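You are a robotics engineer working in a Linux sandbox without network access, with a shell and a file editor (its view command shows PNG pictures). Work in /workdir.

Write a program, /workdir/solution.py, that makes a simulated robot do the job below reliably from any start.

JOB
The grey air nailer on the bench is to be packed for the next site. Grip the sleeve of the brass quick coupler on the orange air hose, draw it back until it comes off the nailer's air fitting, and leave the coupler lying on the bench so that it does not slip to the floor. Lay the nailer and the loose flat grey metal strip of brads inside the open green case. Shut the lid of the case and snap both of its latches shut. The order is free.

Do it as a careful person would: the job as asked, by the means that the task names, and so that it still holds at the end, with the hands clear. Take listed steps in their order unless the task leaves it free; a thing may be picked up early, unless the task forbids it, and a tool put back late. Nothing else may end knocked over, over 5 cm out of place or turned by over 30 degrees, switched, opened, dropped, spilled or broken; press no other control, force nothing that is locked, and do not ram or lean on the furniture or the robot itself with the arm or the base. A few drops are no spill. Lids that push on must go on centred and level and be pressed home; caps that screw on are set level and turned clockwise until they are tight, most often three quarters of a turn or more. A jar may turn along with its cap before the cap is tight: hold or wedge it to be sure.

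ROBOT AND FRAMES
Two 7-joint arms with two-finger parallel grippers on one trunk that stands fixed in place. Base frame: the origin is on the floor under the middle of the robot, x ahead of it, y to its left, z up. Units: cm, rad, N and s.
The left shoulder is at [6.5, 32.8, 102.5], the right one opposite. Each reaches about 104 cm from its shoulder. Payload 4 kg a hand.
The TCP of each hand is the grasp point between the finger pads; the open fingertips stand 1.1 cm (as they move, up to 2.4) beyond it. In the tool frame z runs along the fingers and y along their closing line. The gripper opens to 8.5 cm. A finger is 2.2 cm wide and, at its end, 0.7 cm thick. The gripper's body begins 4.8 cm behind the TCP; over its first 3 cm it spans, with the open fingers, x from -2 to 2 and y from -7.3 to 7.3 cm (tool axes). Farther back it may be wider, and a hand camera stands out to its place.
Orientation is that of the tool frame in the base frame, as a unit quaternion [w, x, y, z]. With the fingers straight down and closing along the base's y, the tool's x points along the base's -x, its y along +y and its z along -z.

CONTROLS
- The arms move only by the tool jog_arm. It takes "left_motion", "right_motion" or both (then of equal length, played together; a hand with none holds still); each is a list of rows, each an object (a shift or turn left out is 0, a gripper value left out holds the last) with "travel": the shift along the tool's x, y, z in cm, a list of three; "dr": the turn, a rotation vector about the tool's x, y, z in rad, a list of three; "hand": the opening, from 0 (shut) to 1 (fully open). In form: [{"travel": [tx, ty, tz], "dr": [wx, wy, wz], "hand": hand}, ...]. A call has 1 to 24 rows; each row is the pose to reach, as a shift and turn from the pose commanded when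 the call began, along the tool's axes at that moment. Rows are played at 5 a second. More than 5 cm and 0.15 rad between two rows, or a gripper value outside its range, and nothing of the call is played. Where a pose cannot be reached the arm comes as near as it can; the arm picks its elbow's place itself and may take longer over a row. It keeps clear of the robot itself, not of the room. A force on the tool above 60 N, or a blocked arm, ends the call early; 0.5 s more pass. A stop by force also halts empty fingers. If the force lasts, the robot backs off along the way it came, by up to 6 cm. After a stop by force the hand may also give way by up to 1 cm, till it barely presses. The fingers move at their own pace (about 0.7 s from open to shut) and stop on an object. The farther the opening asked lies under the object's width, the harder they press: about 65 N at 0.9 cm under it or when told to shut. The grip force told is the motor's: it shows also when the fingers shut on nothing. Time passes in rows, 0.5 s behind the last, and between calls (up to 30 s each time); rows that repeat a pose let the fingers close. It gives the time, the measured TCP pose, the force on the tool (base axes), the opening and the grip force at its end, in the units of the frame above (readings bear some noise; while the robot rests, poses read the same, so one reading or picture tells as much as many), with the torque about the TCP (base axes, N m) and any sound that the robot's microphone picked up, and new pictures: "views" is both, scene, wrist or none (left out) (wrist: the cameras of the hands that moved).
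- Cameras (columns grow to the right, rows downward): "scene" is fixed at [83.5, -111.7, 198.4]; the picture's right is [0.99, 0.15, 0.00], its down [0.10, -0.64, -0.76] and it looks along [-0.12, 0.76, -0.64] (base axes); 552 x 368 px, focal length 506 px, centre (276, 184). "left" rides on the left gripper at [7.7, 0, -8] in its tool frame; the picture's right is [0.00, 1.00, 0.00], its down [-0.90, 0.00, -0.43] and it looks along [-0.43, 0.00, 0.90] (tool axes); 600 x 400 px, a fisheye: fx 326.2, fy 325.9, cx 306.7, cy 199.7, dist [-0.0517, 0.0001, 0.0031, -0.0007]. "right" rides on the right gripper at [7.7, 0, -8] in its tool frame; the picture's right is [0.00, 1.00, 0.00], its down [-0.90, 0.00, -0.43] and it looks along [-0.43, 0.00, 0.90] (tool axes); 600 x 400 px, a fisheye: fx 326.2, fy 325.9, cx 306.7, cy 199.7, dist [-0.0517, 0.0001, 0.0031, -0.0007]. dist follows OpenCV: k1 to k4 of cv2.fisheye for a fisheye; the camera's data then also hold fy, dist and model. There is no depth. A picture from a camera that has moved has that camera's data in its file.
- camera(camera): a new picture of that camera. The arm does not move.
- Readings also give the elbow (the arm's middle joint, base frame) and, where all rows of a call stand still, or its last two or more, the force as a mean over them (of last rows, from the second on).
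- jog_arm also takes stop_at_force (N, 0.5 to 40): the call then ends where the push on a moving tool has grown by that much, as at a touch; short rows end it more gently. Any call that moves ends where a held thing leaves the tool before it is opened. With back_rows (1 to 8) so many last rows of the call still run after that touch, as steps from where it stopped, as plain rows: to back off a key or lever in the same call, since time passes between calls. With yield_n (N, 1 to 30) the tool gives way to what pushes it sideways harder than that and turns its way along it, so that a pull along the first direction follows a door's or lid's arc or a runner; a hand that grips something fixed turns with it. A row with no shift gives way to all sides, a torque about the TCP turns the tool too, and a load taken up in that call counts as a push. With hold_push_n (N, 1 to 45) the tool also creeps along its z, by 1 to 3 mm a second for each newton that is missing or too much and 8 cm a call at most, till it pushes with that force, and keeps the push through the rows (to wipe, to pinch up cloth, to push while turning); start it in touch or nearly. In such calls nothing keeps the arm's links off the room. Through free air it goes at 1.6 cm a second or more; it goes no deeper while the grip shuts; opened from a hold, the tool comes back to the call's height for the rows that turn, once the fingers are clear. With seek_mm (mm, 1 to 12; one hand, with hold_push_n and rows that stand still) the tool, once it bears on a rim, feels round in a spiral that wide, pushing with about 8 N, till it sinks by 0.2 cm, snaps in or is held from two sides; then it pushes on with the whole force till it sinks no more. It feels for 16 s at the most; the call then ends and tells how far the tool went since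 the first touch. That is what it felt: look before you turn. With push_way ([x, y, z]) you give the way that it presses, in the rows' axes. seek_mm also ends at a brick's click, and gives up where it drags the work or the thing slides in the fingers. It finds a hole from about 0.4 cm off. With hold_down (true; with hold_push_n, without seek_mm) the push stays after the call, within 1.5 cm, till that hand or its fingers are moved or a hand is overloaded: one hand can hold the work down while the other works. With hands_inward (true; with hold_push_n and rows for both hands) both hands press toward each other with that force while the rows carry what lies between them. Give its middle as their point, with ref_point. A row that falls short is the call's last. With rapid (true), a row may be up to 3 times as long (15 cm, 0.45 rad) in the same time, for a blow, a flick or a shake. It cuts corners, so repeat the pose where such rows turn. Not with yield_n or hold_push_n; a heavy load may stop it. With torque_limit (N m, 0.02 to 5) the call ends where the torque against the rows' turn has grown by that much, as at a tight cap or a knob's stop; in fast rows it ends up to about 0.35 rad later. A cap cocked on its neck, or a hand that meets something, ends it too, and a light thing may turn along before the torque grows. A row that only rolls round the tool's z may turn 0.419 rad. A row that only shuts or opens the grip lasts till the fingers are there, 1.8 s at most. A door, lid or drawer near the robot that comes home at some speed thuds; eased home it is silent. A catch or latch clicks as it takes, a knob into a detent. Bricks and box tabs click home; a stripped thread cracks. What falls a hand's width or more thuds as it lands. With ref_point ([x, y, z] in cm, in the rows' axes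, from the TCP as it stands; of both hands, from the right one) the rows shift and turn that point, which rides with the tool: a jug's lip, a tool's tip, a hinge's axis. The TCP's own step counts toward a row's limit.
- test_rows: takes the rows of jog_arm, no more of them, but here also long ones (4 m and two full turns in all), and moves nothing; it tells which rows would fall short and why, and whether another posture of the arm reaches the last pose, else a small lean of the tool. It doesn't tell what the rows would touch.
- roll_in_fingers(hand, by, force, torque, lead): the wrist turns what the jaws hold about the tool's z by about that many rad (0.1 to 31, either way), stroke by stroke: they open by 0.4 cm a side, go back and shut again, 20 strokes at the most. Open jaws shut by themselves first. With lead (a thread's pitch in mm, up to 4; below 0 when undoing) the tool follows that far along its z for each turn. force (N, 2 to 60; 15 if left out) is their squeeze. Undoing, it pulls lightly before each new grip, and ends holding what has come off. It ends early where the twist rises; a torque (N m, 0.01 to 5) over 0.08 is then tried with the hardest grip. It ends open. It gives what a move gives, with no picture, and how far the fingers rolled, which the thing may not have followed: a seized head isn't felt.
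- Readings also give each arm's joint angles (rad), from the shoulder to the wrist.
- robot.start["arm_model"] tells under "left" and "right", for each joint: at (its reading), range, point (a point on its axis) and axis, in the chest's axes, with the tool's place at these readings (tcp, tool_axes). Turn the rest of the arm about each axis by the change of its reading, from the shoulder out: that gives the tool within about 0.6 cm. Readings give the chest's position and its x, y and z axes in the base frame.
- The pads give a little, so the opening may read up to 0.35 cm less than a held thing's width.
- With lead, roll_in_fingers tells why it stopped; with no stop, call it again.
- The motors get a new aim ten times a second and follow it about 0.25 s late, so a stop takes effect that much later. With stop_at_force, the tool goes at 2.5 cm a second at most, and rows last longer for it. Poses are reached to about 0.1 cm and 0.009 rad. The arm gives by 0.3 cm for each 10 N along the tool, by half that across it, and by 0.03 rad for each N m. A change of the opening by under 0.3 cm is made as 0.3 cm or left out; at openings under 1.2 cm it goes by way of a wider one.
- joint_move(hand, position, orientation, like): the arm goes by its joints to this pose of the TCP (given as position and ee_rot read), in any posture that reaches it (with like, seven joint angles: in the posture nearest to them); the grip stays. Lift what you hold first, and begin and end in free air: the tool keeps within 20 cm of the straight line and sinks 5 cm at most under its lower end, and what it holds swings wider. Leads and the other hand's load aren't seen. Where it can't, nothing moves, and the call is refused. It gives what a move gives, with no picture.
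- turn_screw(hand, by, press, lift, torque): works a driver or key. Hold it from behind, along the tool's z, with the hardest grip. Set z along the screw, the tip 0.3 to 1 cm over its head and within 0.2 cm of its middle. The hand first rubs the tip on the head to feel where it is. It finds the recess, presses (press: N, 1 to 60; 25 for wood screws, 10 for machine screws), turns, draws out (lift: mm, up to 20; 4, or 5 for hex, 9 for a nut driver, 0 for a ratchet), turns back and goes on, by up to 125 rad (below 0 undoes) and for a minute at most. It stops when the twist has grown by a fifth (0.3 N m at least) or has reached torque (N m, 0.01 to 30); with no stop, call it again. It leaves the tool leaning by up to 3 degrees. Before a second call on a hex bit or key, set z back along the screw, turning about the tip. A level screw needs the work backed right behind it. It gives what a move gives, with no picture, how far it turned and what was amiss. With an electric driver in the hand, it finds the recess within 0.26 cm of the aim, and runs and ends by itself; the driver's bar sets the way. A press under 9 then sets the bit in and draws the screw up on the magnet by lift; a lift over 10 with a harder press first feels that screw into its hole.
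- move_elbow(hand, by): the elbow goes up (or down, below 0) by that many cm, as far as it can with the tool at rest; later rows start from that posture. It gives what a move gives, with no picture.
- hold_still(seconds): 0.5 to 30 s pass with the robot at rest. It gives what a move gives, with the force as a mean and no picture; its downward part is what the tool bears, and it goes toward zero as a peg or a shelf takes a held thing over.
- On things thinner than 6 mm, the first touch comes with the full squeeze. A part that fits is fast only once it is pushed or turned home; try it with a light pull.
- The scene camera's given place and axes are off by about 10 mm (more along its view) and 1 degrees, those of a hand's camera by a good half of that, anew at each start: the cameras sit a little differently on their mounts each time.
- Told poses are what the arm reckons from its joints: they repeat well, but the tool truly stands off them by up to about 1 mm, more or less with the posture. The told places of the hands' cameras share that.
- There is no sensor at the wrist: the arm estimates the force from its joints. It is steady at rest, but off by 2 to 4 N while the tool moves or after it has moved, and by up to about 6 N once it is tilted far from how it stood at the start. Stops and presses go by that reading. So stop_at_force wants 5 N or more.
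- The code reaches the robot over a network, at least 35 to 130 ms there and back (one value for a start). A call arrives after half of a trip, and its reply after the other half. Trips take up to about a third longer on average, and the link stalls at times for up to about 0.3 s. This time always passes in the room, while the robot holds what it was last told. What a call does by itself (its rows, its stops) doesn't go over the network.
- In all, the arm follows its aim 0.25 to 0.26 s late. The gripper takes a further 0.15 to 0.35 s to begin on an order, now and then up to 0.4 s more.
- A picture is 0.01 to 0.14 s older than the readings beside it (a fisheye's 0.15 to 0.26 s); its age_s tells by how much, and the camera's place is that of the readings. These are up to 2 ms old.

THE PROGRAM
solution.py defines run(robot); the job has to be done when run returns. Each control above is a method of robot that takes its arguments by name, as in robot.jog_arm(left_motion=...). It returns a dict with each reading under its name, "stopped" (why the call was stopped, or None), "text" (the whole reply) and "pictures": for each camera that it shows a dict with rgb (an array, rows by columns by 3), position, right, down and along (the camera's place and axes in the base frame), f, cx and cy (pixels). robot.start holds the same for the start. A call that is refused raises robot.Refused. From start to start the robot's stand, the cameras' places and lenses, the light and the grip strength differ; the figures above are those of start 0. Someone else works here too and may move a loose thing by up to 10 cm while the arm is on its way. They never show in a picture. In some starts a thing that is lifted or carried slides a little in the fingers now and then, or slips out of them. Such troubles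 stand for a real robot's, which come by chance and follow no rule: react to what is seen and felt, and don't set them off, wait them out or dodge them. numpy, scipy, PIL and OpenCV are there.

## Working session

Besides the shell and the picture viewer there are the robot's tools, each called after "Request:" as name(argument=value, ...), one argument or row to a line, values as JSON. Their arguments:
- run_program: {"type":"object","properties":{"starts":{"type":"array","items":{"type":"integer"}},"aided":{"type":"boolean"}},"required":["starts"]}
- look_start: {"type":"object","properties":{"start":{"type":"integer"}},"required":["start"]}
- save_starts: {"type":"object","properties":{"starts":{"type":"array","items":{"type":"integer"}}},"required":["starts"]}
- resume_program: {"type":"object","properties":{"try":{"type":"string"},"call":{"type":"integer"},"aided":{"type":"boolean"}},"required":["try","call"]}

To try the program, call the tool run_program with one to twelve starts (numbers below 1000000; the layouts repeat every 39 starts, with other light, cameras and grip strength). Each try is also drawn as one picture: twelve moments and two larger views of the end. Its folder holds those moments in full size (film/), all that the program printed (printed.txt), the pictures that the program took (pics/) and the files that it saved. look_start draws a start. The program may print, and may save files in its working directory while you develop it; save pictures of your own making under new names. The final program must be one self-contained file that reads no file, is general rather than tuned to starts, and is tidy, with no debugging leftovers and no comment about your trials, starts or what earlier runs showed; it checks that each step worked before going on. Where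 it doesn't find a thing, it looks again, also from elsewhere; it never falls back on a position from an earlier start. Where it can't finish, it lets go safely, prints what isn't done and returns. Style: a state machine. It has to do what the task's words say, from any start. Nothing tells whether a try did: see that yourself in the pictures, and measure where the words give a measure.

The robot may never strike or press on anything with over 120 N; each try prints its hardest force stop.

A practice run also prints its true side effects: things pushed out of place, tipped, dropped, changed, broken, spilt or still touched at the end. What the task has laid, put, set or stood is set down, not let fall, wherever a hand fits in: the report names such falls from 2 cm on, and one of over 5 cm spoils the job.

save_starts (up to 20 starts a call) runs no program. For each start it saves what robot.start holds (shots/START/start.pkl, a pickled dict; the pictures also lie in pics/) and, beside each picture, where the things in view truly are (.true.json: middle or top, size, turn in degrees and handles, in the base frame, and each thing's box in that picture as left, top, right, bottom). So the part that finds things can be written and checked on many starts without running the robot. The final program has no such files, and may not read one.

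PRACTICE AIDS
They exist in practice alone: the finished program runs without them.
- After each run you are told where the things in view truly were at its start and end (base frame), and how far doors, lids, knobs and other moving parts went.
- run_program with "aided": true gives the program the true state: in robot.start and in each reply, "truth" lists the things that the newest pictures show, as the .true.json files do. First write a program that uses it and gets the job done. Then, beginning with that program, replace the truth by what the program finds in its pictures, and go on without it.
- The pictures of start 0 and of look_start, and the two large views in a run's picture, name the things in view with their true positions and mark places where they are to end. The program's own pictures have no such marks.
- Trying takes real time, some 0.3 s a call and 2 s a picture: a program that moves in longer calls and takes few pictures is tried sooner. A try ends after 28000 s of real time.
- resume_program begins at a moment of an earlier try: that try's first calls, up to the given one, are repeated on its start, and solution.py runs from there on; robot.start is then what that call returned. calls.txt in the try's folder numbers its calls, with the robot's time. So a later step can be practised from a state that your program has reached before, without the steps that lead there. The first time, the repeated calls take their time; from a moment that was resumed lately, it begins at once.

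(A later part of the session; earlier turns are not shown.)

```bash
            if self.link.heard('pop') or abs(left.force @ sleeve.x - slack) < 5:
                break
        else:
            raise Setback('the coupler does not come off')
        check(left.holds(SLEEVE_WIDTH), 'the fingers slid off the sleeve')
        left.move(grip + 4 * sleeve.x)
        left.lower(grip.p[2] - NAILER_AXIS_HEIGHT + SLEEVE_WIDTH / 2)
        self.sleeve = left.pose @ grip.inverse() @ sleeve
        left.grip(4.5)
        left.move(left.pose.back(12))
        check(self.track([self.view('left')], SLEEVE, self.sleeve, 0.4), 'the coupler does not lie where it was put')
        self.done('coupler')
        self.park(left)
        return self.stow_nailer

    def stow_nailer(self):
        """Carries the nailer round the lid and sets it down in the case."""
        right, (held, berth) = self.right, self.plan
        way = self.nailer_way(right.pose @ held, berth)
        right.move(way[0] @ held.inverse(), stride=1.5)
        right.move(*(pose @ held.inverse() for pose in way[1:]), stride=3)
        check(right.holds(HANDLE_WIDTH), 'the nailer slipped out')
        view = self.view('right')
        self.find_case([view, self.view('scene')])
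        nailer, score = best_fit([view], NAILER, [right.pose @ held], ANYHOW)
        if score > 0.35:
            held = right.pose.inverse() @ nailer
        goal = self.case @ berth @ held.inverse()
        over = goal + (CASE_RIM - CASE_FLOOR + 2.5) * UP
        right.move(over + (right.pose.p - over.p) @ self.case.x * self.case.x, over, stride=3)
        check(right.holds(HANDLE_WIDTH), 'the nailer slipped out')
        check(right.lower(goal.p[2]), 'the nailer did not come down on the floor of the case')
        right.grip(5.6)
        right.move(right.pose.back(14))
        self.nailer = self.track([self.view('right')], NAILER, self.case @ berth, 0.45)
        check(self.nailer and self.in_case(NAILER, self.nailer), 'the nailer does not lie in the case')
        self.done('nailer')
        return self.find_edge

    def locate_strip(self):
        strip = self.strip and self.track([self.look(self.strip.p, 14)], STRIP, self.strip, 0.55)
        self.strip = strip or self.search(STRIP, 0, self.strip, 0.75)

    def find_edge(self):
        """Feels for the bench's edge at two places between the strip and the robot."""
        right = self.right
        self.locate_strip()
        frame = Pose(self.strip.p, heading(self.strip.p))
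        toward_case = np.sign(frame.local(self.case.at(CASE_MIDDLE))[1])

        def tip(out, aside, height):
            return (frame @ Pose((-out, aside * toward_case, height), leaning(0))).back(finger_reach(0))
        self.planner.begin(right, [(0, [tip(11, 0, 10), tip(17, 0, -1), tip(5, 8, -1)], None)])
        right.grip(0)
        touches = []
        for aside in (0, 8):
            for out in (11, 16, 21, 26):
                right.move(tip(out, aside, 3))
                if not right.move(tip(out, aside, -1), touch=7):
                    break
                right.move(tip(out, aside, 3))
            else:
                raise Setback('the bench has no edge here')
            check(right.move(tip(-2, aside, -1), touch=7), 'the edge was not felt')
            touches.append(right.pose.p)
            right.shift(-2 * frame.x)
            right.shift(4 * UP)
        right.shift(7 * UP)
        inward = level(np.cross(touches[1] - touches[0], UP) * toward_case)
        check(inward @ frame.x > 0.7, 'the two touches give no likely edge')
        gap = FINGER_HALF_WIDTH * (inward @ frame.x) + FINGER_THICKNESS * abs(inward @ frame.y)
        middle = np.mean(touches, axis=0) + gap * inward
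        self.edge = Pose([*middle[:2], self.bench], heading(inward))
        return self.slide_strip

    def strip_by_edge(self):
        """The strip's pose with its x toward the bench's inside, its depth behind the edge and its skew."""
        strip = self.strip @ Pose(R=turn(UP, 180 * (self.strip.x @ self.edge.x < 0)))
        return strip, self.edge.local(strip.p)[0], abs(np.degrees(np.arcsin(strip.x @ self.edge.y)))

    def slide_strip(self):
        """Slides the flat strip under two fingertips: first square to the edge, then a third over it."""
        right = self.right
        self.locate_strip()
        if self.in_case(STRIP, self.strip):
            self.done('strip')
            return self.shut_lid
        strip, depth, skew = self.strip_by_edge()
        if skew < 10 and 0.7 < depth < 2.6:
            return self.stow_strip
        if skew > 25 or norm(self.edge.local(strip.p)) > 12:
            opening, seat, goal = 6.0, 0.0 if depth > 5 else 1.2, self.edge + 7.5 * self.edge.x
        else:
            opening, seat, goal = 3.0, 1.6, self.edge + 1.7 * self.edge.x
        presses = [Pose((seat, 0, 0.2), turn(UP, roll) @ leaning(0)).back(finger_reach(opening)) for roll in (90, -90)]
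        press = self.planner.begin(right, [(0, [(strip @ press).back(10), strip @ press, goal @ press], press)
                                           for press in presses])
        right.move((strip @ press).back(4), opening=opening)
        strip, score = best_fit([self.view('right')], STRIP, [strip], ON_BENCH)
        check(score > 0.5, 'the strip has moved')
        start = strip @ press
        right.move(start.back(1.5))
        check(right.lower(start.p[2]), 'the fingertips did not come down on the strip')
        drop = right.pose.p[2] - start.p[2] - 0.25
        right.shift(-0.25 * UP)
        right.move(*start.steps_to(goal @ press, 1.0, 0.06) and
                   [pose + (right.pose.p[2] - start.p[2]) * UP for pose in start.steps_to(goal @ press, 1.0, 0.06)])
        self.strip = goal
        right.shift(2 * UP, stride=1)
        right.shift(8 * UP)
        return self.slide_strip

    def stow_strip(self):
        """Takes the strip by its overhanging end and lays it beside the nailer."""
        right = self.right
        strip, depth, skew = self.strip_by_edge()
        outside = FINGER_HALF_WIDTH + 0.5 + 3.5 * np.sin(np.radians(skew))
        grip = Pose((-depth - outside, 0, 1.5), leaning(0))
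        side = np.sign(self.case.local(strip.p)[0])
        options = []
        for x, y, angle in ((-11.3, -15.5, 90), (11.3, -15.5, 90), (-9.5, -19.5, 0), (-9.5, -7, 0), (0, -15.5, 90)):
            berth = Pose((x, y, CASE_FLOOR), turn(UP, angle))
            outline = (self.nailer.inverse() @ self.case @ berth).at(STRIP.solids[0].beads)
            room = NAILER.distance(outline * (1, 1, 0)).min()
            way = [strip, strip + 1.5 * UP, strip + 1.5 * UP + 8 * self.edge.x,
                   self.case @ Pose((27 * side, y + 2, 2.5), berth.R), self.case @ Pose((26 * side, y, 11.5), berth.R),
                   self.case @ berth + 11 * UP, self.case @ berth + 0.9 * UP]
            path = [(strip @ grip).back(10)] + [pose @ grip for pose in way]
            options.append((4 * max(2.5 - room, 0), path, (berth, path)))
        berth, path = self.planner.begin(right, options)
        right.move(path[1].back(4), opening=5.2)
        seen, score = best_fit([self.view('right')], STRIP, [strip], ON_BENCH)
        check(score > 0.5 and norm(seen.p - strip.p) < 0.8, 'the strip has moved')
        check(not right.move(path[1], touch=8), 'the fingers met something beside the strip')
        right.grip(STRIP_WIDTH - 0.32)
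        check(right.holds(STRIP_WIDTH), 'the fingers missed the strip')
        self.strip = None
        right.move(*path[2:4], stride=1.5)
        right.move(*path[4:6], stride=3)
        check(right.holds(STRIP_WIDTH), 'the strip slipped out')
        self.find_case([self.view('right'), self.view('scene')])
        goal = self.case @ berth @ grip + 0.9 * UP
        right.move(goal + 10 * UP, stride=3)
        check(right.holds(STRIP_WIDTH), 'the strip slipped out')
        check(right.lower(goal.p[2]), 'the strip did not come down on the floor of the case')
        right.grip(STRIP_WIDTH + 1)
        right.shift(13 * UP)
        self.strip = self.track([self.view('right')], STRIP, self.case @ berth, 0.45)
        check(self.strip and self.in_case(STRIP, self.strip), 'the strip does not lie in the case')
        self.done('strip')
        return self.shut_lid

    def shut_lid(self):
        """Leads the lid down with its tab between the open fingers, so that it cannot fall."""
        right = self.right
        views = [self.look(self.case.at(CASE_MIDDLE + 5 * UP), 26, (0, 45, -45), 25), self.view('scene')]
        scores = [best_fit(views, shape, [self.case], ON_BENCH)[1] for shape in (OPEN_CASE, SHUT_CASE)]
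        self.planner.lid_open = scores[0] > scores[1]
        self.find_case(views)
        if not self.planner.lid_open:
            self.done('lid')
            return self.raise_latch
        side = -np.sign(self.case.local(right.shoulder)[0])
        options = []
        for k, (skew, dip) in enumerate(((50, -10), (60, -20), (70, -30), (72, -38))):
            arc = [self.case @ at_tab(angle, side * np.interp(angle, (0, LID_OPEN), (12, skew)),
                                      np.interp(angle, (0, LID_OPEN), (28, dip)))
                   for angle in (*range(int(LID_OPEN), 9, -5), 6, 0)]
            entry = arc[0].back(2) + 4 * UP
            options.append((k, [entry.back(5), entry, *arc], (entry, arc)))
        entry, arc = self.planner.begin(right, options, moves_lid=True)
        right.move(entry, opening=TAB_CAGE)
        check(not right.move(arc[0], touch=7), 'the fingers met the lid')
        right.move(*arc[1:7], stride=1.3)
        right.move(*arc[7:-1], stride=2.5)
        right.move(arc[-1], stride=0.25)
        right.move(arc[-1].back(9))
        right.shift(8 * UP)
        self.planner.lid_open = agreement([self.view('scene')], OPEN_CASE, self.case) > 0.7
        return self.shut_lid

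    def raise_latch(self):
        """Swings the next open latch up against its keeper with the shut fingers."""
        right, latch = self.right, next(part for part in self.to_do if part in LATCH_PIVOTS)
        pivot = LATCH_PIVOTS[latch]
        side = -np.sign(self.case.local(right.shoulder)[0])

        def sweep(skew):
            arc = [under_latch(pivot, elevation, skew) for elevation in range(-10, 71, 10)]
            before = under_latch(pivot, -10, skew, 10)
            return [self.case @ pose for pose in (before + 12 * UP, before, *arc, arc[-1].back(8))]
        skew = self.planner.begin(right, [(skew / 10, sweep(side * skew), side * skew) for skew in (0, 15, 30)])
        self.find_case([self.view('right')])
        hover, before, *arc, away = sweep(skew)
        right.grip(0)
        right.move(hover, before)
        self.link.sounds.clear()
        right.move(*arc, touch=12)
        right.move(away, away + 7 * UP)
        return self.snap_latch

    def snap_latch(self):
        """Pins the case down with one finger, and squeezes the raised latch home with the other."""
        right, latch = self.right, next(part for part in self.to_do if part in LATCH_PIVOTS)
        side = np.sign(self.case.local(right.shoulder)[0])
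        pinches = [(lean / 10, over_latch(LATCH_PIVOTS[latch], side * lean, camera_side))
                   for lean in (0, 15, 28) for camera_side in (1, -1)]
        pinch = self.planner.begin(right, [(penalty, [self.case @ pose + 11 * UP, self.case @ pose], pose)
                                           for penalty, pose in pinches])
        right.grip(LATCH_PINCH)
        self.find_case([self.view('right')])
        pinch = self.case @ pinch
        right.move(pinch + 3.5 * UP)
        check(right.lower(pinch.p[2]), 'the finger did not come down on the lid')
        rest = right.force[2]
        for opening, press in zip(np.arange(LATCH_PINCH - 0.4, 2, -0.4), (22, 26, 30, 34, 38, 42)):
            for _ in range(4):
                missing = press - (right.force[2] - rest)
                if missing > 3 and not self.link.heard('click'):
                    right.shift(-min(missing / 25, 0.7) * UP, stride=0.4)
            if self.link.heard('click'):
                break
            right.grip(opening)
        right.shift(1.5 * UP, stride=0.5)
        right.move(pinch + 11 * UP, opening=LATCH_PINCH)
        check(self.link.heard('click'), f'the {latch} did not click')
        self.done(latch)
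        return self.raise_latch if self.to_do else None


def run(robot):
    Job(robot).run()
EOF
python3 - <<'EOF'
s=open('/workdir/dev/src/20_vision.py').read()
s=s.replace('''    def project(self, points):
        lens, seen''','''    @property
    def mount(self):
        """The camera's pose in the frame that it was told to have."""
        return self.told.inverse() @ self.camera

    def project(self, points):
        lens, seen''')
open('/workdir/dev/src/20_vision.py','w').write(s)
s=open('/workdir/dev/src/40_job.py').read()
s=s.replace('''        drop = right.pose.p[2] - start.p[2] - 0.25
        right.shift(-0.25 * UP)
        right.move(*start.steps_to(goal @ press, 1.0, 0.06) and
                   [pose + (right.pose.p[2] - start.p[2]) * UP for pose in start.steps_to(goal @ press, 1.0, 0.06)])
''','''        right.shift(-0.25 * UP)
        end = goal @ press + (right.pose.p[2] - start.p[2]) * UP
        right.move(*right.pose.steps_to(end, 1.0, 0.06))
''')
open('/workdir/dev/src/40_job.py','w').write(s)
EOF
cat > dev/debug.py <<'EOF'


# ======== development only ========
import time as _time, pickle as _pickle
np.set_printoptions(precision=2, suppress=True, linewidth=200)
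_LOG = open('trace.txt', 'w')
_N = [0]
_T = {}
_JOB = []
def _log(*a):
    print(*a, file=_LOG, flush=True)
def _yaw(p): return np.degrees(np.arctan2(p.x[1], p.x[0]))
def _ps(p): return 'None' if p is None else f'{p.p} yaw {_yaw(p):.1f} tilt {np.degrees(np.arccos(np.clip(p.z[2],-1,1))):.1f}'
_call = Link.call
def _logged(self, control, **kw):
    try: r = _call(self, control, **kw)
    except Setback as e:
        _log('   REFUSED', control, e); raise
    _N[0] += 1
    hs = [h for h in ('left', 'right') if h + '_motion' in kw or kw.get('hand') == h]
    for h in hs:
        _log(f"  [{_N[0]}] {control[:3]} {len(kw.get(h+'_motion',[]))} t={r.get('clock')} {h[0]} p={r.get(h+'_position')} F={r.get(h+'_force')} w={r.get(h+'_width')} g={r.get(h+'_gripper_force')} q={np.round(r.get(h+'_joint angles'),2).tolist()} {'STOP '+r['stopped'][:110] if r['stopped'] else ''}")
    if control == 'camera': _log(f'  [{_N[0]}] picture', kw['camera'])
    extra = [l for l in r['text'].split('\n') if l and not l.startswith(('stopped in', 'taken', 'left_', 'right_', 'clock', 'chest', 'left joints allow', 'right joints allow'))]
    if extra and control != 'camera' and (control != 'hold_still' or 'heard' in r['text']): _log('      >>', [e[:200] for e in extra])
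    for t in r.get('truth', []) or []:
        key = t['name']
        if any(k in key for k in ('nailer', 'strip', 'case', 'coupler')) and 'latch' not in key:
            val = (t['centre'], t.get('yaw'), t.get('tilt'), t.get('now'))
            if key in ('brad nailer', 'brad strip', 'sanding case', 'air hose coupler') and _T.get(key, {}).get('val') != val: _log('      truth', key, *val[:3])
            _T[key] = dict(t, val=val)
    return r
Link.call = _logged
def _true(shape):
    if shape in (OPEN_CASE, SHUT_CASE) and 'sanding case' in _T:
        t = _T['sanding case']; R = turn(UP, t['yaw']); return Pose(np.array([*t['centre'][:2], 90]) + 15.88 * R[:, 1], R)
    if shape is NAILER and 'brad nailer' in _T:
        t = _T['brad nailer']; R = turn(UP, t['yaw'] - 90); return Pose(np.array(t['centre']) - 4 * R[:, 1] + 2.9 * R[:, 0], R)
    if shape is STRIP and 'brad strip' in _T:
        t = _T['brad strip']; return Pose(np.array(t['centre']) - .1 * UP, turn(UP, t['yaw']))
def _name(shape): return next(k for k in ('OPEN_CASE', 'SHUT_CASE', 'NAILER', 'STRIP', 'SLEEVE') if globals()[k] is shape)
def _err(shape, pose):
    t = _true(shape); m = 180 if shape is STRIP else 360
    return '' if t is None else f'err {pose.p - t.p} {(_yaw(pose) - _yaw(t) + m / 2) % m - m / 2:.1f}'
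_best = best_fit
def best_fit(views, shape, guesses, spread):
    pose, score = _best(views, shape, guesses, spread)
    _log(f'    fit {_name(shape)} n={len(guesses)} score {score:.2f} {_ps(pose)} {_err(shape, pose)}')
    return pose, score
_rate = Planner.rate
_begin = Planner.begin
def _begin2(self, arm, options, **kw):
    t = _time.time(); costs = []
    def rate(s, a, path, lid):
        c = _rate(s, a, path, lid); costs.append(round(float(c[0]), 1)); return c
    Planner.rate = rate
    try: return _begin(self, arm, options, **kw)
    finally: _log('    plan', arm.name, costs)
Planner.begin = _begin2
def _wrap(name):
    f = getattr(Job, name)
    def g(self):
        _log(f'== {name} after call {_N[0]} clock {self.link.readings["clock"]} cpu {_time.process_time():.0f}')
        try: r = f(self)
        except Setback as e:
            _log('!! SETBACK', name, e); raise
        if name == 'survey':
            for k in ('right', 'scene'): _log('    mount', k, self.mounts[k].p, np.degrees(Rotation.from_matrix(self.mounts[k].R).as_rotvec()))
            _log('    case', _ps(self.case), _err(OPEN_CASE, self.case), 'nailer', _ps(self.nailer), _err(NAILER, self.nailer))
        if name == 'find_edge': _log('    edge', _ps(self.edge))
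        return r
    g.__name__ = name
    setattr(Job, name, g)
for _n in [k for k in vars(Job) if k in ('survey', 'grip_nailer', 'uncouple', 'stow_nailer', 'find_edge', 'slide_strip', 'stow_strip', 'shut_lid', 'raise_latch', 'snap_latch', 'let_go', 'withdraw', 'inspect', 'check_coupler')]: _wrap(_n)
EOF
cat > dev/build.sh <<'EOF'
#!/bin/bash
cd /workdir; cat dev/src/*.py > solution.py
if [ "$1" != final ]; then cat dev/debug.py >> solution.py; [ -n "$1" ] && cat "$1" >> solution.py; fi
python3 -c "import ast;ast.parse(open('solution.py').read())"; wc -l solution.py
EOF
chmod +x dev/build.sh; dev/build.sh
```

```text
1122 solution.py
```

Request:
run_program(
  starts=[0],
  aided=true,
)

```text
start 0: the program ran to its end; ended at 60 s after 23 calls; force stops 0; side effects: none; picture: runs/012_start0/film.png
truly, at the start (base frame, cm): air hose coupler middle [44.6, 25.4, 93.0], turned -135.0 degrees; brad nailer middle [50.5, 13.9, 93.0], turned -135.0 degrees; sanding case middle [77.3, -14.4, 94.2], turned -27.0 degrees; brad strip middle [32.5, 15.6, 90.1], turned 135.0 degrees; sanding case lid middle [85.8, 2.4, 111.7], turned to 100.0 degrees (shut 0.0, open 100.0); sanding case latch middle [61.3, -21.9, 95.7], turned to 70.0 degrees (shut 0.0, open 70.0); sanding case latch middle [80.6, -31.7, 95.7], turned to 70.0 degrees (shut 0.0, open 70.0); nailer magazine cover middle [44.9, 10.5, 93.8], slid to 0.0 (shut 0.0, open 12.5); nailer trigger middle [52.7, 12.7, 93.0], slid to -0.0 (shut 0.0, open 0.7); driver bit middle [71.6, 34.6, 121.5], turned 43.0 degrees; driver bit middle [74.5, 30.6, 121.5], turned 42.0 degrees; nailer safety nose middle [48.8, 2.1, 93.0], slid to -0.0 (shut 0.0, open 0.7); driver bit middle [79.0, 26.2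, 121.5], turned 21.0 degrees
truly, at the end (base frame, cm): air hose coupler middle [44.6, 25.4, 93.0], turned -135.0 degrees; brad nailer middle [50.5, 13.9, 93.0], turned -135.0 degrees; sanding case middle [77.3, -14.4, 94.2], turned -27.0 degrees; brad strip middle [32.5, 15.6, 90.1], turned 135.0 degrees; sanding case lid middle [85.8, 2.4, 111.7], turned to 100.0 degrees (shut 0.0, open 100.0); sanding case latch middle [61.3, -21.9, 95.7], turned to 70.0 degrees (shut 0.0, open 70.0); sanding case latch middle [80.6, -31.7, 95.7], turned to 70.0 degrees (shut 0.0, open 70.0)
truly, parts that move: sanding case lid turns from 0 (shut) to 100 (open) degrees: 100 at the start, 100 to 100 on the way, 100 at the end; sanding case latch turns from 0 (shut) to 70 (open) degrees: 70 at the start, 70 to 70 on the way, 70 at the end; sanding case latch turns from 0 (shut) to 70 (open) degrees: 70 at the start, 70 to 70 on the way, 70 at the end; nailer magazine cover slides from 0 (shut) to 125 (open) mm: 0 at the start, 0 to 0 on the way, 0 at the end; nailer trigger slides from 0 (shut) to 7 (open) mm: -0 at the start, -0 to -0 on the way, -0 at the end; nailer safety nose slides from 0 (shut) to 7 (open) mm: -0 at the start, -0 to -0 on the way, -0 at the end
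grip_nailer: that is out of the right arm's reach
grip_nailer: that is out of the right arm's reach
grip_nailer: that is out of the right arm's reach
grip_nailer: that is out of the right arm's reach
grip_nailer: that is out of the right arm's reach
grip_nailer: that is out of the right arm's reach
grip_nailer: that is out of the right arm's reach
grip_nailer: that is out of the right arm's reach
not done: coupler, nailer, strip, lid, left latch, right latch
```

```bash
cd /workdir && ls && ls dev dev/src && wc -l dev/src/* && cat dev/build.sh && cat dev/debug.py && cat runs/012_start0/trace.txt | cut -c1-220 | head -80
```

```text
dev
pics
runs
shots
solution.py
start0
view
dev:
build.sh
cal_test.py
col.py
debug.py
e1.py
e2.py
e3.py
e4.py
e5.py
e6.py
e7.py
geo.py
kin0.py
lib0.py
mont.py
pr.sh
src
summ.py
t1.py
t2.py
t3.py
vt.py

dev/src:
00_head.py
10_models.py
20_vision.py
25_seek.py
30_arm.py
40_job.py
  139 dev/src/00_head.py
   49 dev/src/10_models.py
  118 dev/src/20_vision.py
   24 dev/src/25_seek.py
  227 dev/src/30_arm.py
  491 dev/src/40_job.py
 1048 total
#!/bin/bash
cd /workdir; cat dev/src/*.py > solution.py
if [ "$1" != final ]; then cat dev/debug.py >> solution.py; [ -n "$1" ] && cat "$1" >> solution.py; fi
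python3 -c "import ast;ast.parse(open('solution.py').read())"; wc -l solution.py


# ======== development only ========
import time as _time, pickle as _pickle
np.set_printoptions(precision=2, suppress=True, linewidth=200)
_LOG = open('trace.txt', 'w')
_N = [0]
_T = {}
_JOB = []
def _log(*a):
    print(*a, file=_LOG, flush=True)
def _yaw(p): return np.degrees(np.arctan2(p.x[1], p.x[0]))
def _ps(p): return 'None' if p is None else f'{p.p} yaw {_yaw(p):.1f} tilt {np.degrees(np.arccos(np.clip(p.z[2],-1,1))):.1f}'
_call = Link.call
def _logged(self, control, **kw):
    try: r = _call(self, control, **kw)
    except Setback as e:
        _log('   REFUSED', control, e); raise
    _N[0] += 1
    hs = [h for h in ('left', 'right') if h + '_motion' in kw or kw.get('hand') == h]
    for h in hs:
        _log(f"  [{_N[0]}] {control[:3]} {len(kw.get(h+'_motion',[]))} t={r.get('clock')} {h[0]} p={r.get(h+'_position')} F={r.get(h+'_force')} w={r.get(h+'_width')} g={r.get(h+'_gripper_force')} q={np.round(r.get(h+'_joint angles'),2).tolist()} {'STOP '+r['stopped'][:110] if r['stopped'] else ''}")
    if control == 'camera': _log(f'  [{_N[0]}] picture', kw['camera'])
    extra = [l for l in r['text'].split('\n') if l and not l.startswith(('stopped in', 'taken', 'left_', 'right_', 'clock', 'chest', 'left joints allow', 'right joints allow'))]
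    if extra and control != 'camera' and (control != 'hold_still' or 'heard' in r['text']): _log('      >>', [e[:200] for e in extra])
    for t in r.get('truth', []) or []:
        key = t['name']
        if any(k in key for k in ('nailer', 'strip', 'case', 'coupler')) and 'latch' not in key:
            val = (t['centre'], t.get('yaw'), t.get('tilt'), t.get('now'))
            if key in ('brad nailer', 'brad strip', 'sanding case', 'air hose coupler') and _T.get(key, {}).get('val') != val: _log('      truth', key, *val[:3])
            _T[key] = dict(t, val=val)
    return r
Link.call = _logged
def _true(shape):
    if shape in (OPEN_CASE, SHUT_CASE) and 'sanding case' in _T:
        t = _T['sanding case']; R = turn(UP, t['yaw']); return Pose(np.array([*t['centre'][:2], 90]) + 15.88 * R[:, 1], R)
    if shape is NAILER and 'brad nailer' in _T:
        t = _T['brad nailer']; R = turn(UP, t['yaw'] - 90); return Pose(np.array(t['centre']) - 4 * R[:, 1] + 2.9 * R[:, 0], R)
    if shape is STRIP and 'brad strip' in _T:
        t = _T['brad strip']; return Pose(np.array(t['centre']) - .1 * UP, turn(UP, t['yaw']))
def _name(shape): return next(k for k in ('OPEN_CASE', 'SHUT_CASE', 'NAILER', 'STRIP', 'SLEEVE') if globals()[k] is shape)
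def _err(shape, pose):
    t = _true(shape); m = 180 if shape is STRIP else 360
    return '' if t is None else f'err {pose.p - t.p} {(_yaw(pose) - _yaw(t) + m / 2) % m - m / 2:.1f}'
_best = best_fit
def best_fit(views, shape, guesses, spread):
    pose, score = _best(views, shape, guesses, spread)
    _log(f'    fit {_name(shape)} n={len(guesses)} score {score:.2f} {_ps(pose)} {_err(shape, pose)}')
    return pose, score
_rate = Planner.rate
_begin = Planner.begin
def _begin2(self, arm, options, **kw):
    t = _time.time(); costs = []
    def rate(s, a, path, lid):
        c = _rate(s, a, path, lid); costs.append(round(float(c[0]), 1)); return c
    Planner.rate = rate
    try: return _begin(self, arm, options, **kw)
    finally: _log('    plan', arm.name, costs)
Planner.begin = _begin2
def _wrap(name):
    f = getattr(Job, name)
    def g(self):
        _log(f'== {name} after call {_N[0]} clock {self.link.readings["clock"]} cpu {_time.process_time():.0f}')
        try: r = f(self)
        except Setback as e:
            _log('!! SETBACK', name, e); raise
        if name == 'survey':
            for k in ('right', 'scene'): _log('    mount', k, self.mounts[k].p, np.degrees(Rotation.from_matrix(self.mounts[k].R).as_rotvec()))
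            _log('    case', _ps(self.case), _err(OPEN_CASE, self.case), 'nailer', _ps(self.nailer), _err(NAILER, self.nailer))
        if name == 'find_edge': _log('    edge', _ps(self.edge))
        return r
    g.__name__ = name
    setattr(Job, name, g)
for _n in [k for k in vars(Job) if k in ('survey', 'grip_nailer', 'uncouple', 'stow_nailer', 'find_edge', 'slide_strip', 'stow_strip', 'shut_lid', 'raise_latch', 'snap_latch', 'let_go', 'withdraw', 'inspect', 'check_coupler')]: _wrap(_n)
== survey after call 0 clock 0.0 cpu 0
      truth air hose coupler [44.6, 25.4, 93.0] -135.0 90
      truth brad nailer [50.5, 13.9, 93.0] -135.0 90
      truth sanding case [77.3, -14.4, 94.2] -27.0 0
      truth brad strip [32.5, 15.6, 90.1] 135.0 0
  [2] picture scene
    fit OPEN_CASE n=8 score 0.78 [87.23 -1.09 87.9 ] yaw -27.7 tilt 0.0 err [ 2.72 -0.84 -2.1 ] -0.7
    fit NAILER n=8 score 0.97 [53.55 17.93 90.9 ] yaw 135.5 tilt 0.0 err [ 2.27 -0.84 -2.1 ] 0.5
  [3] joi 0 t=9.9 l p=[26.55, 48.82, 126.46] F=[0.6, -1.7, 0.4] w=8.53 g=0.0 q=[-0.05, -0.09, 0.52, 1.23, 0.05, 2.0, 0.94] 
    plan left [12.3, 12.5, 12.1]
  [4] joi 0 t=13.1 r p=[43.09, -20.14, 130.75] F=[-2.5, 1.6, -0.5] w=8.53 g=0.0 q=[1.1, -0.06, 0.52, 1.17, 0.31, 1.62, 1.58] 
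  [5] joi 0 t=16.1 r p=[69.58, -15.95, 118.23] F=[-3.3, 2.6, 0.2] w=8.53 g=0.0 q=[0.26, 0.56, 0.01, 0.75, -0.0, 1.4, 0.87] 
    plan right [2.0, 1.5]
  [7] picture right
  [8] joi 0 t=23.7 r p=[67.72, -16.4, 112.54] F=[-2.6, 3.5, -0.3] w=8.53 g=0.0 q=[0.27, 0.36, 0.02, 1.34, -0.01, 0.83, -1.04] 
    plan right [0.8]
  [10] picture right
  [11] joi 0 t=28.9 r p=[57.07, -5.31, 115.48] F=[-2.6, 1.7, 0.8] w=8.53 g=0.1 q=[0.53, 0.33, 0.05, 1.21, -0.03, 1.17, 0.02] 
    plan right [0.6]
  [13] picture right
  [14] joi 0 t=34.5 r p=[49.85, 10.16, 107.57] F=[-2.1, 1.6, -1.1] w=8.53 g=0.0 q=[0.78, 0.6, 0.01, 0.96, -0.01, 1.38, 1.23] 
    plan right [inf, 1.2]
  [16] picture right
  [17] joi 0 t=43.6 r p=[49.84, 10.19, 107.5] F=[-2.2, 1.6, -0.6] w=8.53 g=0.1 q=[0.79, 0.6, 0.02, 0.96, -0.01, 1.38, -1.21] 
    plan right [inf, 1.3]
  [19] picture right
    fit OPEN_CASE n=8 score 0.61 [84.82 -0.86 89.89] yaw -27.0 tilt 0.0 err [ 0.31 -0.61 -0.11] 0.0
    fit NAILER n=8 score 0.33 [51.19 18.39 93.2 ] yaw 134.3 tilt 0.0 err [-0.09 -0.39  0.2 ] -0.7
    fit STRIP n=8 score 0.27 [52.04 19.21 89.75] yaw 138.5 tilt 0.0 err [19.54  3.61 -0.25] 3.5
    mount right [-0.46 -0.01  0.17] [ 0.74 -0.12 -0.59]
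    mount scene [-0.91 -0.59  0.17] [ 0.61 -0.48 -0.51]
    case [84.74 -0.1  89.78] yaw -26.9 tilt 0.0 err [ 0.23  0.15 -0.22] 0.1 nailer [51.29 18.85 92.75] yaw 135.2 tilt 0.0 err [ 0.02  0.07 -0.25] 0.2
== grip_nailer after call 19 clock 44.8 cpu 7
    plan right [inf, inf, inf, inf, inf, inf, inf, inf, inf, inf, inf, inf, inf, inf, inf, inf, inf, inf, inf, inf, inf, inf, inf, inf]
!! SETBACK grip_nailer that is out of the right arm's reach
== let_go after call 19 clock 44.8 cpu 7
  [20] jog 2 t=50.8 r p=[49.25, 9.51, 111.46] F=[-1.8, 2.3, -0.7] w=8.53 g=0.1 q=[0.78, 0.58, 0.03, 0.86, -0.02, 1.49, -1.21] 
  [21] jog 2 t=54.6 r p=[49.34, 9.53, 119.46] F=[-0.6, 0.9, 0.3] w=8.53 g=0.1 q=[0.78, 0.68, 0.04, 0.42, -0.03, 1.84, -1.21] 
== grip_nailer after call 21 clock 54.6 cpu 7
    plan right [inf, inf, inf, inf, inf, inf, inf, inf, inf, inf, inf, inf, inf, inf, inf, inf, inf, inf, inf, inf, inf, inf, inf, inf]
!! SETBACK grip_nailer that is out of the right arm's reach
== let_go after call 21 clock 54.6 cpu 7
== grip_nailer after call 21 clock 54.6 cpu 7
    plan right [inf, inf, inf, inf, inf, inf, inf, inf, inf, inf, inf, inf, inf, inf, inf, inf, inf, inf, inf, inf, inf, inf, inf, inf]
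!! SETBACK grip_nailer that is out of the right arm's reach
== let_go after call 21 clock 54.6 cpu 7
== grip_nailer after call 21 clock 54.6 cpu 7
    plan right [inf, inf, inf, inf, inf, inf, inf, inf, inf, inf, inf, inf, inf, inf, inf, inf, inf, inf, inf, inf, inf, inf, inf, inf]
!! SETBACK grip_nailer that is out of the right arm's reach
== let_go after call 21 clock 54.6 cpu 7
== grip_nailer after call 21 clock 54.6 cpu 7
    plan right [inf, inf, inf, inf, inf, inf, inf, inf, inf, inf, inf, inf, inf, inf, inf, inf, inf, inf, inf, inf, inf, inf, inf, inf]
!! SETBACK grip_nailer that is out of the right arm's reach
== let_go after call 21 clock 54.6 cpu 7
== grip_nailer after call 21 clock 54.6 cpu 7
    plan right [inf, inf, inf, inf, inf, inf, inf, inf, inf, inf, inf, inf, inf, inf, inf, inf, inf, inf, inf, inf, inf, inf, inf, inf]
!! SETBACK grip_nailer that is out of the right arm's reach
== let_go after call 21 clock 54.6 cpu 7
== grip_nailer after call 21 clock 54.6 cpu 7
    plan right [inf, inf, inf, inf, inf, inf, inf, inf, inf, inf, inf, inf, inf, inf, inf, inf, inf, inf, inf, inf, inf, inf, inf, inf]
!! SETBACK grip_nailer that is out of the right arm's reach
== let_go after call 21 clock 54.6 cpu 7
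== grip_nailer after call 21 clock 54.6 cpu 7
    plan right [inf, inf, inf, inf, inf, inf, inf, inf, inf, inf, inf, inf, inf, inf, inf, inf, inf, inf, inf, inf, inf, inf, inf, inf]
!! SETBACK grip_nailer that is out of the right arm's reach
== let_go after call 21 clock 54.6 cpu 7
== withdraw after call 21 clock 54.6 cpu 7
  [22] joi 0 t=57.3 r p=[50.06, -30.04, 125.59] F=[-0.1, 0.8, -0.2] w=8.53 g=0.0 q=[0.12, 0.3, 0.09, 0.82, -0.03, 1.92, -1.14] 
  [23] joi 0 t=59.9 r p=[26.44, -48.75, 126.52] F=[0.8, 2.1, -0.2] w=8.53 g=0.1 q=[-0.56, -0.07, 0.09, 1.22, 0.0, 2.0, -1.09] 
    plan right [11.0, 11.2, 10.7]
```

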